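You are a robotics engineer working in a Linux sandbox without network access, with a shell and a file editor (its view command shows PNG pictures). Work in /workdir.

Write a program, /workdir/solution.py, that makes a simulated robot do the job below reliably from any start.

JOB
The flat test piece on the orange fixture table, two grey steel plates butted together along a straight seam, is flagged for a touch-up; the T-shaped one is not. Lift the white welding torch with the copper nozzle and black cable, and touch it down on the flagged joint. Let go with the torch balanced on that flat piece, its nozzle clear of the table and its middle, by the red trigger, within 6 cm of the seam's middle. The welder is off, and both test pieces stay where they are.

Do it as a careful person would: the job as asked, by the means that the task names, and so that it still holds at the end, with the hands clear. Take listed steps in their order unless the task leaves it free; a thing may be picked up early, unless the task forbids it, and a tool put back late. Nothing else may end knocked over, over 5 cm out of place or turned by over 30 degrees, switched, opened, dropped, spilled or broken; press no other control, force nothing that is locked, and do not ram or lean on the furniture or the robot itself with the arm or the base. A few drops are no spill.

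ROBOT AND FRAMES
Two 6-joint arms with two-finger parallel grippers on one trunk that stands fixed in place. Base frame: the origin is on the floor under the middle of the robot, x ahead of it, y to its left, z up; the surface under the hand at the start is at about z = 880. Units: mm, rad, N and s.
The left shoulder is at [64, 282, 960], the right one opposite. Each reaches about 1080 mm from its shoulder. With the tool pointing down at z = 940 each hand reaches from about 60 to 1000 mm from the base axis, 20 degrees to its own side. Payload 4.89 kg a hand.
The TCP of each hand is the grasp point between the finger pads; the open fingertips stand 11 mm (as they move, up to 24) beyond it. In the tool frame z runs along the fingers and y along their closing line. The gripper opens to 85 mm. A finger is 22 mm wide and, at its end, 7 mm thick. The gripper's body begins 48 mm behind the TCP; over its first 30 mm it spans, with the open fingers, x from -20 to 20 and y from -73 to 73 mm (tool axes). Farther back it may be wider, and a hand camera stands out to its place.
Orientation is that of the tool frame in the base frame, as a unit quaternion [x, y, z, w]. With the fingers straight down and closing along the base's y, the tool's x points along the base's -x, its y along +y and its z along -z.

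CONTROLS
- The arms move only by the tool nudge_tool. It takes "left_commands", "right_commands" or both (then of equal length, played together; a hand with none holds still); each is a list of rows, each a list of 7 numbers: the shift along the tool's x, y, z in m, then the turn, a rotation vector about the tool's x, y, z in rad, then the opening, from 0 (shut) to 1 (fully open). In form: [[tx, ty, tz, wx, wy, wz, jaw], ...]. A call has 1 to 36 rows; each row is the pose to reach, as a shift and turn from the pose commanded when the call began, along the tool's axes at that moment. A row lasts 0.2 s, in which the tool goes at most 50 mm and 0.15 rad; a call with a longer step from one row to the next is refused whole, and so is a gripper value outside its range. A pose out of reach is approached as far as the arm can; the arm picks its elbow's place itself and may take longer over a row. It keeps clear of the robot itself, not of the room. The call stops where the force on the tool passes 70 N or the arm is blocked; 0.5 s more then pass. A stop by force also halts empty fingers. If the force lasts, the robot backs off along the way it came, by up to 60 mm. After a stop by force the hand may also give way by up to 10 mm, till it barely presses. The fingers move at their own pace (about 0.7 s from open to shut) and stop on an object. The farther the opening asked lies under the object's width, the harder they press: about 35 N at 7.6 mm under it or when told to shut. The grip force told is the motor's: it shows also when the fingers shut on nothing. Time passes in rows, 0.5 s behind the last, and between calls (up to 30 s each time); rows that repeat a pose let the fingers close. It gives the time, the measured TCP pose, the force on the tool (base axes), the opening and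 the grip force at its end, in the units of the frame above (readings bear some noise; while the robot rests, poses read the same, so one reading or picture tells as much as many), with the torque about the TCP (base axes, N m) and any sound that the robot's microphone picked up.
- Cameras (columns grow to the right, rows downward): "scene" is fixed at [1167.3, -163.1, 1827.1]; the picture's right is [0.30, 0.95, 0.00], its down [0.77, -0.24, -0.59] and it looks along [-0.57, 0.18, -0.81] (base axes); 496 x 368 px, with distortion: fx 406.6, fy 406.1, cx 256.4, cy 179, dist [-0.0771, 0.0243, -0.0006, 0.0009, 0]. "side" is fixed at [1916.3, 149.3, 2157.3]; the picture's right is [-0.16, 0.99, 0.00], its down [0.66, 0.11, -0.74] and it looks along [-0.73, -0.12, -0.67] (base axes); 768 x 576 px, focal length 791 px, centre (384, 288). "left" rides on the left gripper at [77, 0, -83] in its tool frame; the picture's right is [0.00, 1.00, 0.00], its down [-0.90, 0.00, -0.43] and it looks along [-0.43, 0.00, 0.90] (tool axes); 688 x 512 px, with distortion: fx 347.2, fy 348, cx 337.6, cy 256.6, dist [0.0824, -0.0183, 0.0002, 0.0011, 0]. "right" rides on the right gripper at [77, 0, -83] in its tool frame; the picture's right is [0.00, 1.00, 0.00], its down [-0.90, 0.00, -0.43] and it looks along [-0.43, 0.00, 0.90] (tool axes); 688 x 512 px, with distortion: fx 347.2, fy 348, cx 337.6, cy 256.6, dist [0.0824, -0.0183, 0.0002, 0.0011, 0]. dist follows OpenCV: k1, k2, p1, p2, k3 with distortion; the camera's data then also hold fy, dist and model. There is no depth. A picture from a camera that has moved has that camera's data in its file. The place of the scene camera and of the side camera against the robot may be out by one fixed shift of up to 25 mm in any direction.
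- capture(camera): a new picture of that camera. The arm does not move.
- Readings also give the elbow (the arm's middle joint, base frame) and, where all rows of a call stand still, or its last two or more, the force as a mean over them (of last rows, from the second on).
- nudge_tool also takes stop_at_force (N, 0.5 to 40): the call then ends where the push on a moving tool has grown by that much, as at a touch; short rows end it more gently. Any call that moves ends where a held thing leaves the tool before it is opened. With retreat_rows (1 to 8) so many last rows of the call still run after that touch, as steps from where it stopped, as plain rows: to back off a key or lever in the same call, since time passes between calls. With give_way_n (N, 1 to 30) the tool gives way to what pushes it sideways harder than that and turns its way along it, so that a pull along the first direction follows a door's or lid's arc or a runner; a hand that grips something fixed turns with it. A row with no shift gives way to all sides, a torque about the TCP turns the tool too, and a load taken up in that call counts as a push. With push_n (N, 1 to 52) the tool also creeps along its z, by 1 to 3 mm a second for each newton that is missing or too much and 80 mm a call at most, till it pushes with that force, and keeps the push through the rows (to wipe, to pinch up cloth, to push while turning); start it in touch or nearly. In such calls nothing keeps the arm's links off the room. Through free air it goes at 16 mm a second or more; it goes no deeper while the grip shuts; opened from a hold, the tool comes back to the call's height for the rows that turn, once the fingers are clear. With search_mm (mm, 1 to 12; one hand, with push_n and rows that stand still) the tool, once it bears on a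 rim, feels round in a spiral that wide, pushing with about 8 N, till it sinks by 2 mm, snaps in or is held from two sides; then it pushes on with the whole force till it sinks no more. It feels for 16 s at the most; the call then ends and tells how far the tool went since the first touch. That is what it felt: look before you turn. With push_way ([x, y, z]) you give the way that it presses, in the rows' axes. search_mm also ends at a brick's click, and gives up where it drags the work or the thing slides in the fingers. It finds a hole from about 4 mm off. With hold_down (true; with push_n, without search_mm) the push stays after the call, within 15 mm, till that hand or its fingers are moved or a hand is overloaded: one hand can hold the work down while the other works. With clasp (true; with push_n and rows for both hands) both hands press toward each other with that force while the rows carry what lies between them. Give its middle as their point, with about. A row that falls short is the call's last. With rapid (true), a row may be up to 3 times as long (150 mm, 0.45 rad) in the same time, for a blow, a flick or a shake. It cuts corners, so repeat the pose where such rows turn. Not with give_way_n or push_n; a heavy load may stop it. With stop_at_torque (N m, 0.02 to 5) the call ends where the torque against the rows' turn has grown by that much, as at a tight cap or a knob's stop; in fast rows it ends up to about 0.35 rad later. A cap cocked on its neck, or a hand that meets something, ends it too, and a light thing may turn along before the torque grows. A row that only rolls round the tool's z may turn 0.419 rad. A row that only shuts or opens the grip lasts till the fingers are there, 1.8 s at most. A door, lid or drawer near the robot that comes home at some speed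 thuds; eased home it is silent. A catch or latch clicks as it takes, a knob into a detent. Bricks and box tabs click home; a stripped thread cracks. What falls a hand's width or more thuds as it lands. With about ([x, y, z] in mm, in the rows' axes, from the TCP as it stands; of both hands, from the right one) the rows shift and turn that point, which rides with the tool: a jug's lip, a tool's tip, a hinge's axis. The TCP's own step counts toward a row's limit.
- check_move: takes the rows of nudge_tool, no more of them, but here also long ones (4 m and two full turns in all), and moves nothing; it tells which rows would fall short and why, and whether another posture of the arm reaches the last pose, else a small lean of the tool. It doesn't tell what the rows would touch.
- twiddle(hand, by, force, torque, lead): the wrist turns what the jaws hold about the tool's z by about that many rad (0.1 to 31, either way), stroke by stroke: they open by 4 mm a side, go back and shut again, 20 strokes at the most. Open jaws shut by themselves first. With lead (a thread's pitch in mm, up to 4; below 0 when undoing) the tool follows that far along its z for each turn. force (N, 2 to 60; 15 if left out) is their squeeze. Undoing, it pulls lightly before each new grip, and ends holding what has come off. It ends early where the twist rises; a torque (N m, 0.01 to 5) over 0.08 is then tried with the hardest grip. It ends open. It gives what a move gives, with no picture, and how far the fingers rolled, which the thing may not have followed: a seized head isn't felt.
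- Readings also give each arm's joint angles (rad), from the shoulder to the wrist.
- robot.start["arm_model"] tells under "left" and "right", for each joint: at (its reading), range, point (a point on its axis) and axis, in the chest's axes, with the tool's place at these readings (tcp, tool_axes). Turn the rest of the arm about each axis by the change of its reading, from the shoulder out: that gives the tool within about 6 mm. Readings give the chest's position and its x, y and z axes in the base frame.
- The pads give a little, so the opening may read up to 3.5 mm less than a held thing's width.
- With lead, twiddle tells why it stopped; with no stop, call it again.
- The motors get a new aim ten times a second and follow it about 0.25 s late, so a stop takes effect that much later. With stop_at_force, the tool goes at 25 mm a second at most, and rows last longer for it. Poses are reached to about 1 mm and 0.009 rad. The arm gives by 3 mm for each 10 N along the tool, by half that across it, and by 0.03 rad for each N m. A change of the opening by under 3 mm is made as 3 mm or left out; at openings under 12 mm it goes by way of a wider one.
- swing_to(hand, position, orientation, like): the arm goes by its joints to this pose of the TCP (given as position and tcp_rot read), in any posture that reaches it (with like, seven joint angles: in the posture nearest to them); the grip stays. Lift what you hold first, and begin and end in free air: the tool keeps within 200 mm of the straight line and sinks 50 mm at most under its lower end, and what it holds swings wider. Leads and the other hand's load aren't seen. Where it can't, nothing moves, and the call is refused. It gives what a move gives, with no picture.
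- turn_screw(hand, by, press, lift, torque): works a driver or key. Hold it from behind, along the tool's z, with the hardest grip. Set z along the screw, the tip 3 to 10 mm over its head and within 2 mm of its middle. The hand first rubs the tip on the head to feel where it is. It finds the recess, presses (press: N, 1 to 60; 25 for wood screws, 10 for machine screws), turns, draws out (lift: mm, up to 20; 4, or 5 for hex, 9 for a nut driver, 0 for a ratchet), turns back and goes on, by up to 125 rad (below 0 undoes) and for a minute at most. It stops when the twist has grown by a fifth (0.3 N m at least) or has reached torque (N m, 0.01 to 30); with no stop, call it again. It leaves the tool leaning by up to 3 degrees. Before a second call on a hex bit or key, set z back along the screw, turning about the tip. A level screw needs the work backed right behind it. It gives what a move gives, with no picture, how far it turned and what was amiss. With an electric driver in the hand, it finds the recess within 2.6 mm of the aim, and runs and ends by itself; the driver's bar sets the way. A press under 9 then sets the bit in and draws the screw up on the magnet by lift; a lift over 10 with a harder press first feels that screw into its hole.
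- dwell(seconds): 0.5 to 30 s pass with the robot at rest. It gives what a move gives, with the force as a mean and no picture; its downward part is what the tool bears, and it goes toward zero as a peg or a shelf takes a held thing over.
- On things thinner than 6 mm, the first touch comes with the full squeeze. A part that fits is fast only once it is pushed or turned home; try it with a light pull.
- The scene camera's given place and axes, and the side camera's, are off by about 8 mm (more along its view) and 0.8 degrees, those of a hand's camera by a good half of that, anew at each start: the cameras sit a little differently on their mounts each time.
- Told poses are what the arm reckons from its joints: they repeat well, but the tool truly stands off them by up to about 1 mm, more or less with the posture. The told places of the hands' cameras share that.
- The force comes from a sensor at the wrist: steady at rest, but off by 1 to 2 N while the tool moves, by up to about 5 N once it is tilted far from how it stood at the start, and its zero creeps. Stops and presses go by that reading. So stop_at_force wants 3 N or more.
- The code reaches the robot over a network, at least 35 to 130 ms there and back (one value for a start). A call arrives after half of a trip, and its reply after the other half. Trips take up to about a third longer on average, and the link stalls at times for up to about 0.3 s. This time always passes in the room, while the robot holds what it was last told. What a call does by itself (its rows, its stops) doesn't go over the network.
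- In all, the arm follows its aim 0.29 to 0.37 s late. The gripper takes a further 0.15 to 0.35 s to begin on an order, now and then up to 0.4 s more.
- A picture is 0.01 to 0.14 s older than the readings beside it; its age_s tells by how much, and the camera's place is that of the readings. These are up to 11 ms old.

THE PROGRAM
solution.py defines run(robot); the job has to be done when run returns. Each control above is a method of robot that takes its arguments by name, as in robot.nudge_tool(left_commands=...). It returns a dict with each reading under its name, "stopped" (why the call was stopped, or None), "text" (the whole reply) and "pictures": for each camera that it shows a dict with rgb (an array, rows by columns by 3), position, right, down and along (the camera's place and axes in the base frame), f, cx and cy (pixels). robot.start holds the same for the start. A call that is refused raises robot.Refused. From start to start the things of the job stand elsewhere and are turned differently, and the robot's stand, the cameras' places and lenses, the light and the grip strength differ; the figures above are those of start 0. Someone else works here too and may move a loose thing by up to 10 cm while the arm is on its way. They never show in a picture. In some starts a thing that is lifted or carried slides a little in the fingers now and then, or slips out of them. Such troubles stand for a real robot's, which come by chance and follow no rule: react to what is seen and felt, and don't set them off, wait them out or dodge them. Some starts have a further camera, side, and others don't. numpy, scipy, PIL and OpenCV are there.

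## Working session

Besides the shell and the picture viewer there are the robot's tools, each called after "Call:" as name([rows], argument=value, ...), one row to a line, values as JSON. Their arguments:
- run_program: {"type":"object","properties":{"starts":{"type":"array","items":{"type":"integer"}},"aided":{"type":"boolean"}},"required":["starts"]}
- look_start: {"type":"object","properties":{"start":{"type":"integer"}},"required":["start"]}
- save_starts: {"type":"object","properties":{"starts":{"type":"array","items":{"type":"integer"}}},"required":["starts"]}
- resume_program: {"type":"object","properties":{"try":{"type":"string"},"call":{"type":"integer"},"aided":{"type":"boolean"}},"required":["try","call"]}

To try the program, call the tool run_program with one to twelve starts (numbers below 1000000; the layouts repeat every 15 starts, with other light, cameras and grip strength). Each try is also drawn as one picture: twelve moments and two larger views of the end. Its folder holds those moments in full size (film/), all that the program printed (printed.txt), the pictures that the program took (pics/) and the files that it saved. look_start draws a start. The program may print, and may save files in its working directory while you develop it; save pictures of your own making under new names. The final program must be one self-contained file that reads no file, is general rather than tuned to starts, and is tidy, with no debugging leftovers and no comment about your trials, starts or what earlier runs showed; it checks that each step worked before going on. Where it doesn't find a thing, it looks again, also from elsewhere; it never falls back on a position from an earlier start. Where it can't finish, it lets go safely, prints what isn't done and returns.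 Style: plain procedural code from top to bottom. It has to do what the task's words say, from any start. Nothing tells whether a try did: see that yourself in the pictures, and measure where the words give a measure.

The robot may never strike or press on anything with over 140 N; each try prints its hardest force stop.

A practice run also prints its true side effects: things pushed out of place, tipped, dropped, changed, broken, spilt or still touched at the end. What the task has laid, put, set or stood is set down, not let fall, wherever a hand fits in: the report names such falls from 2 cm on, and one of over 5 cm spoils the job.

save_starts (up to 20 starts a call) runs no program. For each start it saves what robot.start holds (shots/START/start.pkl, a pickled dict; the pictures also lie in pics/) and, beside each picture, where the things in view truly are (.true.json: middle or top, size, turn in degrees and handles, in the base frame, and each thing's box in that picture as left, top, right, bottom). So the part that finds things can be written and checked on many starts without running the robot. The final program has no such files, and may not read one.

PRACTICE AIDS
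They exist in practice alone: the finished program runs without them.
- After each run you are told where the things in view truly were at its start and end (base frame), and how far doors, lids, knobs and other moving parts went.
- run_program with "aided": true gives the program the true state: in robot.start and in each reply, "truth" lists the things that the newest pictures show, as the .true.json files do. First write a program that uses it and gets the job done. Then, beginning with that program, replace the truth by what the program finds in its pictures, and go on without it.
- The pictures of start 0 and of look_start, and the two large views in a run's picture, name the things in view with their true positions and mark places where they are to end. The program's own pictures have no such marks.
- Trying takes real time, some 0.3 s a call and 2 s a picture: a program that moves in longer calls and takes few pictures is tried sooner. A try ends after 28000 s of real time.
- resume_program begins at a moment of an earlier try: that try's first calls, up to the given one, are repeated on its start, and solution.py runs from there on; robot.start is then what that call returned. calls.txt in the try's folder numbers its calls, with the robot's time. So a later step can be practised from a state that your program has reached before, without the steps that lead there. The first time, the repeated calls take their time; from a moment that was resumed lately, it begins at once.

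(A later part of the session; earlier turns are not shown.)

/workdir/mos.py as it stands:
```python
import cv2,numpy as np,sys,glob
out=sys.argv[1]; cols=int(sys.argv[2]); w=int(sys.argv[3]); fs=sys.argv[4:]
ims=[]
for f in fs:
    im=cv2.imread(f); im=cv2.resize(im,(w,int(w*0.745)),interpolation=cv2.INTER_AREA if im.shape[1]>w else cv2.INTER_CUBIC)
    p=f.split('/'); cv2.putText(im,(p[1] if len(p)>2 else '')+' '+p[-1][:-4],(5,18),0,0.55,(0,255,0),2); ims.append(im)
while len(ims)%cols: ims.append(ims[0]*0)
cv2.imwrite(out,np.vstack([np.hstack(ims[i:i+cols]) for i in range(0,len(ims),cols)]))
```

Call:
resume_program(try="014_start6", call=31, aided=true)

```text
start 6: the program ran to its end; ended at 91 s after 17 calls; force stops 0; side effects: none; picture: runs/015_start6/film.png
truly, at the start (base frame, mm): welding torch middle [869.0, -214.0, 896.0], turned -50.0 degrees; butt joint test piece middle [590.0, 234.0, 884.0], turned -169.0 degrees; toggle clamp arm middle [630.0, -435.0, 1013.0], turned to -0.1 degrees (shut -3.0, open 78.0); clamp piston rod middle [540.0, -435.0, 968.0], slid to -0.1 (shut -4.0, open 50.0); steel beam workpiece middle [722.0, 215.0, 925.0], turned -90.0 degrees; T-joint test piece middle [495.0, 390.0, 902.0], turned -90.0 degrees; side pusher valve lever middle [309.0, -151.0, 848.0], turned to 50.0 degrees (shut -50.0, open 50.0); clamp valve lever middle [309.0, -306.0, 848.0], turned to 50.0 degrees (shut -50.0, open 50.0); side pusher pad middle [807.0, -35.0, 930.0], slid to 1.0 (shut -22.0, open 3.0); side pusher pad middle [807.0, 425.0, 930.0], slid to 1.0 (shut -22.0, open 3.0); welding torch nozzle middle [834.0, -353.0, 896.0], turned -50.0 degrees
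truly, at the end (base frame, mm): welding torch middle [537.0, 223.0, 904.0], turned -51.0 degrees; butt joint test piece middle [590.0, 234.0, 884.0], turned -169.0 degrees; welding torch trigger middle [549.0, 261.0, 908.0], slid to -0.0 (shut 0.0, open 4.0); steel beam workpiece middle [722.0, 215.0, 925.0], turned -90.0 degrees; T-joint test piece middle [495.0, 390.0, 902.0], turned -90.0 degrees; welding torch nozzle middle [498.0, 85.0, 891.0], turned -51.0 degrees; side pusher pad middle [807.0, 425.0, 930.0], slid to 1.0 (shut -22.0, open 3.0); toggle clamp arm middle [631.0, 795.0, 1013.0], turned to -0.1 degrees (shut -3.0, open 78.0); toggle clamp arm middle [981.0, 795.0, 1013.0], turned to -0.1 degrees (shut -3.0, open 78.0); clamp piston rod middle [890.0, 795.0, 968.0], slid to -0.1 (shut -4.0, open 50.0); side pusher pad middle [807.0, -35.0, 930.0], slid to 1.0 (shut -22.0, open 3.0)
truly, parts that move: toggle clamp arm turns from -3 (shut) to 78 (open) degrees: -0.1 at the start, -0.1 to -0.1 on the way, -0.1 at the end; clamp piston rod slides from -4 (shut) to 50 (open) mm: -0.1 at the start, -0.1 to -0.1 on the way, -0.1 at the end; side pusher valve lever turns from -50 (shut) to 50 (open) degrees: 50 at the start, 50 to 50 on the way, 50 at the end; clamp valve lever turns from -50 (shut) to 50 (open) degrees: 50 at the start, 50 to 50 on the way, 50 at the end; side pusher pad slides from -22 (shut) to 3 (open) mm: 1 at the start, 0.8 to 1 on the way, 1 at the end; welding torch trigger slides from 0 (shut) to 4 (open) mm: -0 at the start, -0 to -0 on the way, -0 at the end; toggle clamp arm turns from -3 (shut) to 78 (open) degrees: -0.1 at the start, -0.1 to -0.1 on the way, -0.1 at the end; toggle clamp arm turns from -3 (shut) to 78 (open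) degrees: -0.1 at the start, -0.1 to -0.1 on the way, -0.1 at the end
```

```bash
cd /workdir && d=$(ls -d runs/* | tail -1); cat $d/log.txt; python3 mos.py /tmp/m.png 4 400 $(ls $d/pics/*.png | tail -n 4)
```

```text
down    t68 R 582,290,936 y89 w36 F -0.4,4.6,-10.1 M 0.09,-0.00,-1.09 
down    t69 R 582,291,930 y88 w36 F 1.1,4.8,-1.6 M 0.09,0.02,-1.14 
down    t71 R 582,292,928 y88 w37 F 1.5,3.7,4.5 M 0.00,0.09,-1.17 
down    t73 R 582,292,927 y88 w37 F -0.4,2.5,11.2 M -0.07,0.14,-1.19 
      TRUE mid 550,217,907 yaw 87.0 H 584,300,910 noz 530,75,899 885,912 trigz -0.12 -0.0 dist 46
Ropen   t75 R 580,291,926 y90 w44 F -0.3,0.9,-0.7 M 0.13,0.06,0.02 
      TRUE mid 537,223,904 yaw 79.0 H 583,300,911 noz 498,85,891 877,905 trigz 0.0 -0.0 dist 56
Ropen   t78 R 580,291,926 y90 w72 F -0.2,0.9,-0.5 M 0.13,0.04,0.04 
      TRUE mid 537,223,904 yaw 79.0 H 583,300,911 noz 498,85,891 877,905 trigz 0.0 -0.0 dist 56
Rup     t80 R 581,291,1047 y90 w72 F -0.4,0.5,-0.9 M 0.06,0.10,-0.01 
      TRUE mid 537,223,904 yaw 79.0 H 583,300,911 noz 498,85,891 877,905 trigz 0.0 -0.0 dist 56
```

View /tmp/m.png

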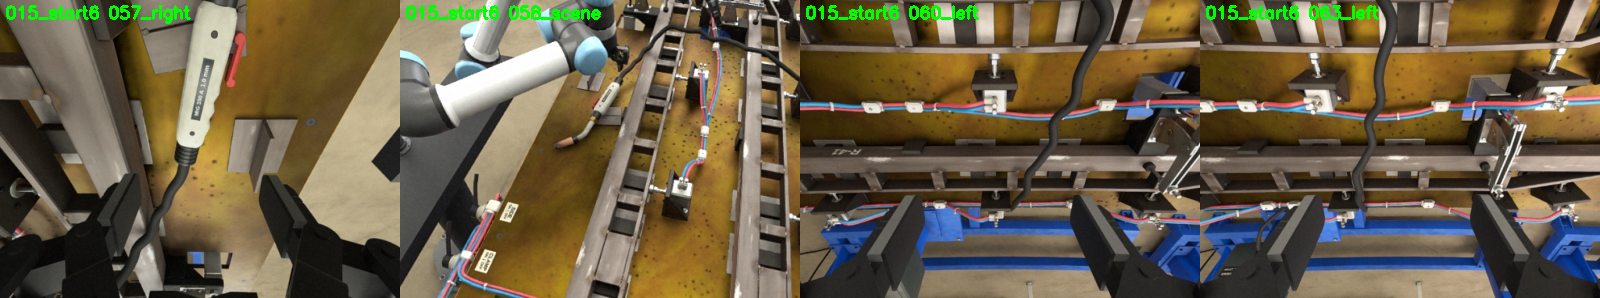

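```bash
cd /workdir; ls; cat head.py; ls runs
```

```text
arms.py
fit.py
head.py
kin.py
lib.py
log.txt
map1.py
mos.py
pics
rod.py
runs
shots
solution.py
srch.py
srch1.txt
start0
tab.py
tr.py
import numpy as np, pickle, cv2
from scipy.spatial.transform import Rotation as Rot
LOG=open('log.txt','w')
def log(*a): print(*a,file=LOG,flush=True)
def ax(yaw): return np.array([np.cos(np.radians(yaw)),np.sin(np.radians(yaw)),0])
def lat(yaw): return np.array([np.sin(np.radians(yaw)),-np.cos(np.radians(yaw)),0])
UP=np.array([0,0,1.])
def grip(yaw,pitch=0,roll=0):
    a=ax(yaw); A=np.c_[-a,-lat(yaw),-UP]
    return Rot.from_rotvec(-a*np.radians(roll)).as_matrix()@A@Rot.from_euler('y',-pitch,degrees=True).as_matrix()
st={'cmd':{},'zero':{}}
def pose(h):
    r = st['r']; return np.array(r[h+'_position']), Rot.from_quat(r[h+'_tcp_rot']).as_matrix()
def begin(robot):
    st['r']=robot.start; st['robot']=robot
    for h in ('left','right'): st['cmd'][h]=pose(h); st['zero'][h]=(np.zeros(3),np.zeros(3))
def tare(h):
    r=st['robot'].dwell(seconds=0.5); st['r']=r; R=pose(h)[1]
    st['zero'][h]=(R.T@np.array(r[h+'_contact_force']),R.T@np.array(r[h+'_moment']))
def wr(h):
    r=st['r']; p,R=pose(h)
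    F=np.array(r.get(h+'_mean force',r[h+'_contact_force']))-R@st['zero'][h][0]; M=np.array(r[h+'_moment'])-R@st['zero'][h][1]
    yaw=np.degrees(np.arctan2(-R[0,1],R[1,1]))
    B=np.array([ax(yaw),lat(yaw),UP])
    f=lambda v,n: ','.join(f'{x:.{n}f}' for x in v)
    return f'{h[0].upper()} {f(p,0)} y{yaw:.0f} w{r[h+"_gripper_width"]:.0f} F {f(B@F,1)} M {f(B@M,2)}'
def path(ways,step=20,turn=0.06,hold=3,tag='',**kw):
    """ways: {hand:([(p,R),...],jaw)}"""
    n=len(next(iter(ways.values()))[0]); rows={h:[] for h in ways}
    cur={h:st['cmd'][h] for h in ways}
    for i in range(n):
        k=1
        for h,(w,j) in ways.items():
            k=max(k,np.linalg.norm(w[i][0]-cur[h][0])/step,Rot.from_matrix(cur[h][1].T@w[i][1]).magnitude()/turn)
        k=int(np.ceil(k-1e-6))
        for h,(w,j) in ways.items():
            p0,R0=st['cmd'][h]; pa,Ra=cur[h]; rv=Rot.from_matrix(Ra.T@w[i][1]).as_rotvec()
            for u in np.arange(1,k+1)/k:
                rows[h].append((pa+(w[i][0]-pa)*u,Ra@Rot.from_rotvec(rv*u).as_matrix(),j))
            cur[h]=(np.array(w[i][0],float),w[i][1])
    for h in ways: rows[h]+=[rows[h][-1]]*hold
    N=len(rows[h])
    for a in range(0,N,36):
        cmds={}
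        for h in ways:
            p0,R0=st['cmd'][h]
            cmds[h+'_commands']=[[float(v) for v in [*(R0.T@(p-p0)/1000),*Rot.from_matrix(R0.T@R).as_rotvec(),j]] for p,R,j in rows[h][a:a+36]]
        r=st['r']=st['robot'].nudge_tool(**cmds,**kw)
        for h in ways: st['cmd'][h]=pose(h) if r['stopped'] else rows[h][a:a+36][-1][:2]
        if r['stopped']: break
        for h in ways:
            if hold and a+36>=N and np.linalg.norm(pose(h)[0]-st['cmd'][h][0])>18: log('OFF',h,st['cmd'][h][0].round(),pose(h)[0],[x[:150] for x in r['text'].split(chr(10)) if 'reach' in x]); raise SystemExit
    if tag or r['stopped']: log(f'{tag:7s} t{r["time_s"]:.0f}',' | '.join(wr(h) for h in (('right','left') if st.get('both') else ways)),(r['stopped'] or '')[:70])
    return r
def go(h,p,R,jaw,**kw): return path({h:([(np.array(p,float),R)],jaw)},**kw)
def truth(c='right',quiet=False):
    r=st['robot'].capture(camera=c); T={t['name']:t for t in r.get('truth',[])}
    st['pic']=r['pictures'][c]
    if 'welding torch' in T and not quiet:
        t=T['welding torch']; n=T.get('welding torch nozzle',{}); g=T.get('welding torch trigger',{}); b=T.get('butt joint test piece')
        f=lambda v: v and ','.join(f'{x:.0f}' for x in v)
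        log('      TRUE mid',f(t['centre']),'yaw',t['yaw']+130,'H',f(t['handles'][0]),'noz',f(n.get('centre')),f(n.get('foot_top_z')),'trigz',g and g['axis'][2],g.get('now'),'dist',b and round(float(np.linalg.norm(np.array(t['centre'])-b['centre']-[0,0,7]))))
    return T
def project(c,P):
    d=np.asarray(P,float)-c['position']
    z=d@c['along']; x=d@c['right']/z; y=d@c['down']/z
    k1,k2,p1,p2,k3=c.get('dist',np.zeros(5))
    r2=x*x+y*y; g=1+r2*(k1+r2*(k2+r2*k3))
    u=x*g+2*p1*x*y+p2*(r2+2*x*x); v=y*g+p1*(r2+2*y*y)+2*p2*x*y
    ok=(z>0)&(r2<2.2)
    return np.where(ok,u*c['f']+c['cx'],-1),np.where(ok,v*c.get('fy',c['f'])+c['cy'],-1)
def stage1(robot):
    begin(robot)
    T={t['name']:t for t in robot.start['truth']}
    h=np.array(T['welding torch']['handles'][0]); pc=np.array(T['butt joint test piece']['centre'])
    off=h-[913,-85,896]
    P=15 if h[0]<940 else 25
    path({'left':([(np.array([600,560,1200.]),grip(0))],1),'right':([(np.array([700,-150,1120.]),grip(80,P))],1)},step=45,turn=.14,hold=0)
    go('right',h+[-20,0,100],grip(80,P),.8,step=45,hold=0)
    go('right',h+[0,0,50],grip(80,P),.8,step=45,hold=0)
    go('right',h+[0,0,9],grip(80,P),.8); tare('right'); tare('left')
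    go('right',h+[0,0,9],grip(80,P),0,hold=5,tag='shut')
    go('right',h+[0,0,60],grip(80,P),0,tag='lift')
    go('right',h+[-20,0,135],grip(72,P),0,tag='lift')
    for p,y in [((840,-60,1035),55),((740,0,1035),40),((600,90,1030),30),((450,170,1010),28),((450,170,965),28)]:
        go('right',off+p,grip(y,P),0,tag='carry')
    return off,pc,P
def flat(c,X,Y,z):
    u,v=project(c,np.dstack([X,Y,np.zeros(X.shape)+z]))
    im=cv2.remap(c['rgb'],u.astype('f4'),v.astype('f4'),cv2.INTER_LINEAR)
    h,w=c['rgb'].shape[:2]
    return im,(u>=0)&(u<w-1)&(v>=0)&(v<h-1)
def trace(pics,xs,ys,zs):
    X,Y=np.meshgrid(xs,ys,indexing='ij'); vol=[]
    for z in zs:
        tot=0
        for c in pics:
            im,ok=flat(c,X,Y,z); im=im.astype('f4')
            v=np.log(im.max(2)+12); sat=(im.max(2)-im.min(2))/(im.max(2)+12)
            v=v+1.5*sat
            inner=cv2.blur(v,(7,1)); side=cv2.blur(v,(3,1))
            e=np.minimum(np.roll(side,7,1),np.roll(side,-7,1))-inner
            tot=tot+np.tanh(e)*ok+0.5*np.clip(0.15-cv2.blur(sat,(7,1)),-0.3,0)*ok
        vol.append(tot)
    vol=np.stack(vol,2)
    from scipy.ndimage import maximum_filter
    acc=[vol[0]]
    for i in range(1,len(xs)): acc.append(vol[i]+np.maximum(maximum_filter(acc[-1],(5,1)),maximum_filter(acc[-1],(5,3))-0.15))
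    j,k=np.unravel_index(acc[-1].argmax(),acc[-1].shape); out=[]
    for i in range(len(xs)-1,-1,-1):
        out.append((xs[i],ys[j],zs[k],vol[i,j,k]))
        if i:
            j0,k0=max(j-2,0),max(k-1,0); a=acc[i-1][j0:j+3,k0:k+2]-0.15*(np.arange(k0,min(k+2,len(zs)))!=k)
            dj,dk=np.unravel_index(a.argmax(),a.shape); j,k=j0+dj,k0+dk
    return np.array(out[::-1])
def both(Ha,Ya,Ga,La,Hb,Yb,Gb,Lb,P,n=6,**kw):
    """G in torch frame (s,t,z)"""
    R=[];L=[]
    for u in np.arange(1,n+1)/n:
        H=Ha+(Hb-Ha)*u; Y=Ya+(Yb-Ya)*u; G=Ga+(Gb-Ga)*u
        R.append((H,grip(Y,P))); L.append((H+G[0]*ax(Y)+G[1]*lat(Y)+G[2]*UP,grip(La+(Lb-La)*u)))
    return path({'right':(R,0),'left':(L,0)},**kw)
def force(h):
    r=st['r']; return np.array(r.get(h+'_mean force',r[h+'_contact_force']))-pose(h)[1]@st['zero'][h][0]
def shed():
    p,R=st['cmd']['left']
    go('left',p,R,1,hold=5,tag='Lopen')
    d=0
    for i in range(6):
        f=force('left')@R[:,1]
        if abs(f)<1.2: break
        d=np.sign(f); p=p+R[:,1]*d*22
        go('left',p,R,1,tag='Lside')
    if d: p=p+R[:,1]*d*25; go('left',p,R,1,tag='Lmore')
    truth('left',1)
    for dz in (25,30,60):
        p=p+[0,0,dz]; go('left',p,R,1,tag='Lup')
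        if np.linalg.norm(force('left'))>4: break
    truth('left',1)
def stage1(robot):
    begin(robot)
    T={t['name']:t for t in robot.start['truth']}
    h=np.array(T['welding torch']['handles'][0]); pc=np.array(T['butt joint test piece']['centre'])
    off=h-[913,-85,896]; h=h-5*ax(80)
    P=15 if h[0]<940 else 25
    path({'left':([(np.array([650,480,1200.]),grip(0))],1),'right':([(np.array([700,-150,1120.]),grip(80,P))],1)},step=45,turn=.14,hold=0)
    go('right',h+[-20,0,100],grip(80,P),.8,step=45,hold=0)
    go('right',h+[0,0,50],grip(80,P),.8,step=45,hold=0)
    go('right',h+[0,0,9],grip(80,P),.8); tare('right')
    go('right',h+[0,0,9],grip(80,P),0,hold=5,tag='shut')
    W=[(h+[0,0,60],grip(80,P)),(h+[-20,0,135],grip(72,P))]+[(off+p,grip(y,P)) for p,y in [((840,-65,1040),55),((740,-35,1040),40),((600,0,1030),31),((410-off[0],30,990),29)]]
    path({'right':(W,0)},tag='carry')
    return off,pc,P
def stage2(off,l=200,LP=24):
    H=st['cmd']['right'][0]; xg=H[0]+330+l; yg=off[1]+185; pics=[]
    for dy in (80,-30):
        go('left',[xg-90,yg+dy,1140],grip(0,LP),1,step=45,turn=.14); truth('left',1); pics.append(st['pic'])
    C=trace(pics,np.arange(xg-120,xg+41,4.),np.arange(yg-110,yg+110,2.),np.arange(960,1090,3.))
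    k=np.abs(C[:,0]-xg)<=30; fy=np.polyfit(C[k,0]-xg,C[k,1],1); fz=np.polyfit(C[k,0]-xg,C[k,2],1)
    ly=np.degrees(np.arctan(fy[0])); G=np.array([xg,fy[1],fz[1]+4]); log('cable',G.round(),round(ly),round(np.degrees(np.arctan(fz[0]))),C[:,3].mean().round(2))
    R=grip(ly,LP); go('left',G-70*R[:,2],R,.7,step=40,hold=0); go('left',G,R,.7); tare('left'); go('left',G,R,0,hold=5,tag='grip')
    return G,ly
def stage3(pc,P,G0,ly0,l=200,LP=24,Y=88,Yg=85,sc=-62,k=.95,phi=12,ly=0,ox=-110,oy=60,zo=1110,gz=985):
    st['both']=1; H0=st['cmd']['right'][0]; Y0=29
    H=pc-(sc+5)*ax(Y)-8*lat(Y); H[2]=995
    K=H+340*ax(Yg)+58*lat(Yg); G=K+l*k*ax(phi); G[2]=zo; o=np.array([ox,oy,0]); L=phi+ly
    rel=lambda G,H,Y: np.array([(G-H)@ax(Y),(G-H)@lat(Y),G[2]-H[2]])
    Hs=[];Ls=[]
    for u in (.17,.33,.5,.67,.83,1):
        Hu=H0+(H+o-H0)*u; Hu[2]=H0[2]+(995-H0[2])*min(1,3*u); Yu=Y0+(Yg-Y0)*u; ph=ly0+(phi-ly0)*u; ku=1+(k-1)*u
        K0=H0+340*ax(Y0)+58*lat(Y0); err=G0-K0-l*ax(ly0)
        Gu=Hu+340*ax(Yu)+58*lat(Yu)+l*ku*ax(ph)+err*(1-u); Gu[2]=G0[2]+(zo-G0[2])*min(1,2.5*u)
        Hs.append((Hu,grip(Yu,P))); Ls.append((Gu,grip(ly0+(L-ly0)*u,LP)))
    path({'right':(Hs[:3],0),'left':(Ls[:3],0)},tag='half'); path({'right':(Hs[3:],0),'left':(Ls[3:],0)},tag='over'); truth('scene')
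    H[2]=945; G[2]=gz
    path({'right':([(H,grip((Y+Yg)/2,P))],0),'left':([(G,grip(L,LP))],0)},tag='laid'); truth('scene')
    shed(); st['both']=0
def stage4(pc,P,Y,sc=-62):
    def at(Y,z,tag):
        H=pc-(sc+5)*ax(Y)-8*lat(Y); H[2]=z; go('right',H,grip(Y,P),0,tag=tag)
    at(Y,940,'yaw'); truth()
    for i in range(6):
        Mz=(np.array(st['r']['right_moment'])-pose('right')[1]@st['zero']['right'][1])[2]
        if Mz>-.5: break
        Y-=2.5; at(Y,940,'yaw')
    for z in (922,916,912): at(Y,z,'down')
    truth(); p,R=st['cmd']['right']
    go('right',p,R,.7,hold=5,tag='Ropen'); go('right',p+[0,0,120],R,.7,tag='Rup'); st['robot'].dwell(seconds=4); truth(); truth('scene',1)
def survey(off):
    for y in (480,630):
        go('left',off+[800,y,1280],grip(0,10),1,step=45); truth('left',1)
def stage4(pc,P,Y,sc=-62,back=0):
    def at(Y,z,tag):
        H=pc-(sc+5)*ax(Y)-8*lat(Y); H[2]=z; go('right',H,grip(Y,P),0,tag=tag)
    for z in (935,924,918,914): at(Y,z,'down')
    truth()
    for y in np.arange(1,back+1)*2: at(Y-y,915,'yaw')
    p,R=st['cmd']['right']; p=pose('right')[0]
    go('right',p,R,.52,hold=5,tag='Ropen'); truth(); go('right',p,R,.85,hold=5,tag='Ropen');truth(); go('right',p+[0,0,120],R,.85,tag='Rup'); st['robot'].dwell(seconds=4); truth(); truth('scene',1)
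def survey(off):
    for y in (480,630):
        go('left',off+[800,y,1280],grip(0,10),1,step=45); truth('left',1)
002_start0
003_start0
004_start0
005_start0
005_start6
005_start9
006_start6
007_start6
008_start6
009_start6
010_start6
011_start4
012_start6
013_start6
014_start6
015_start6
```

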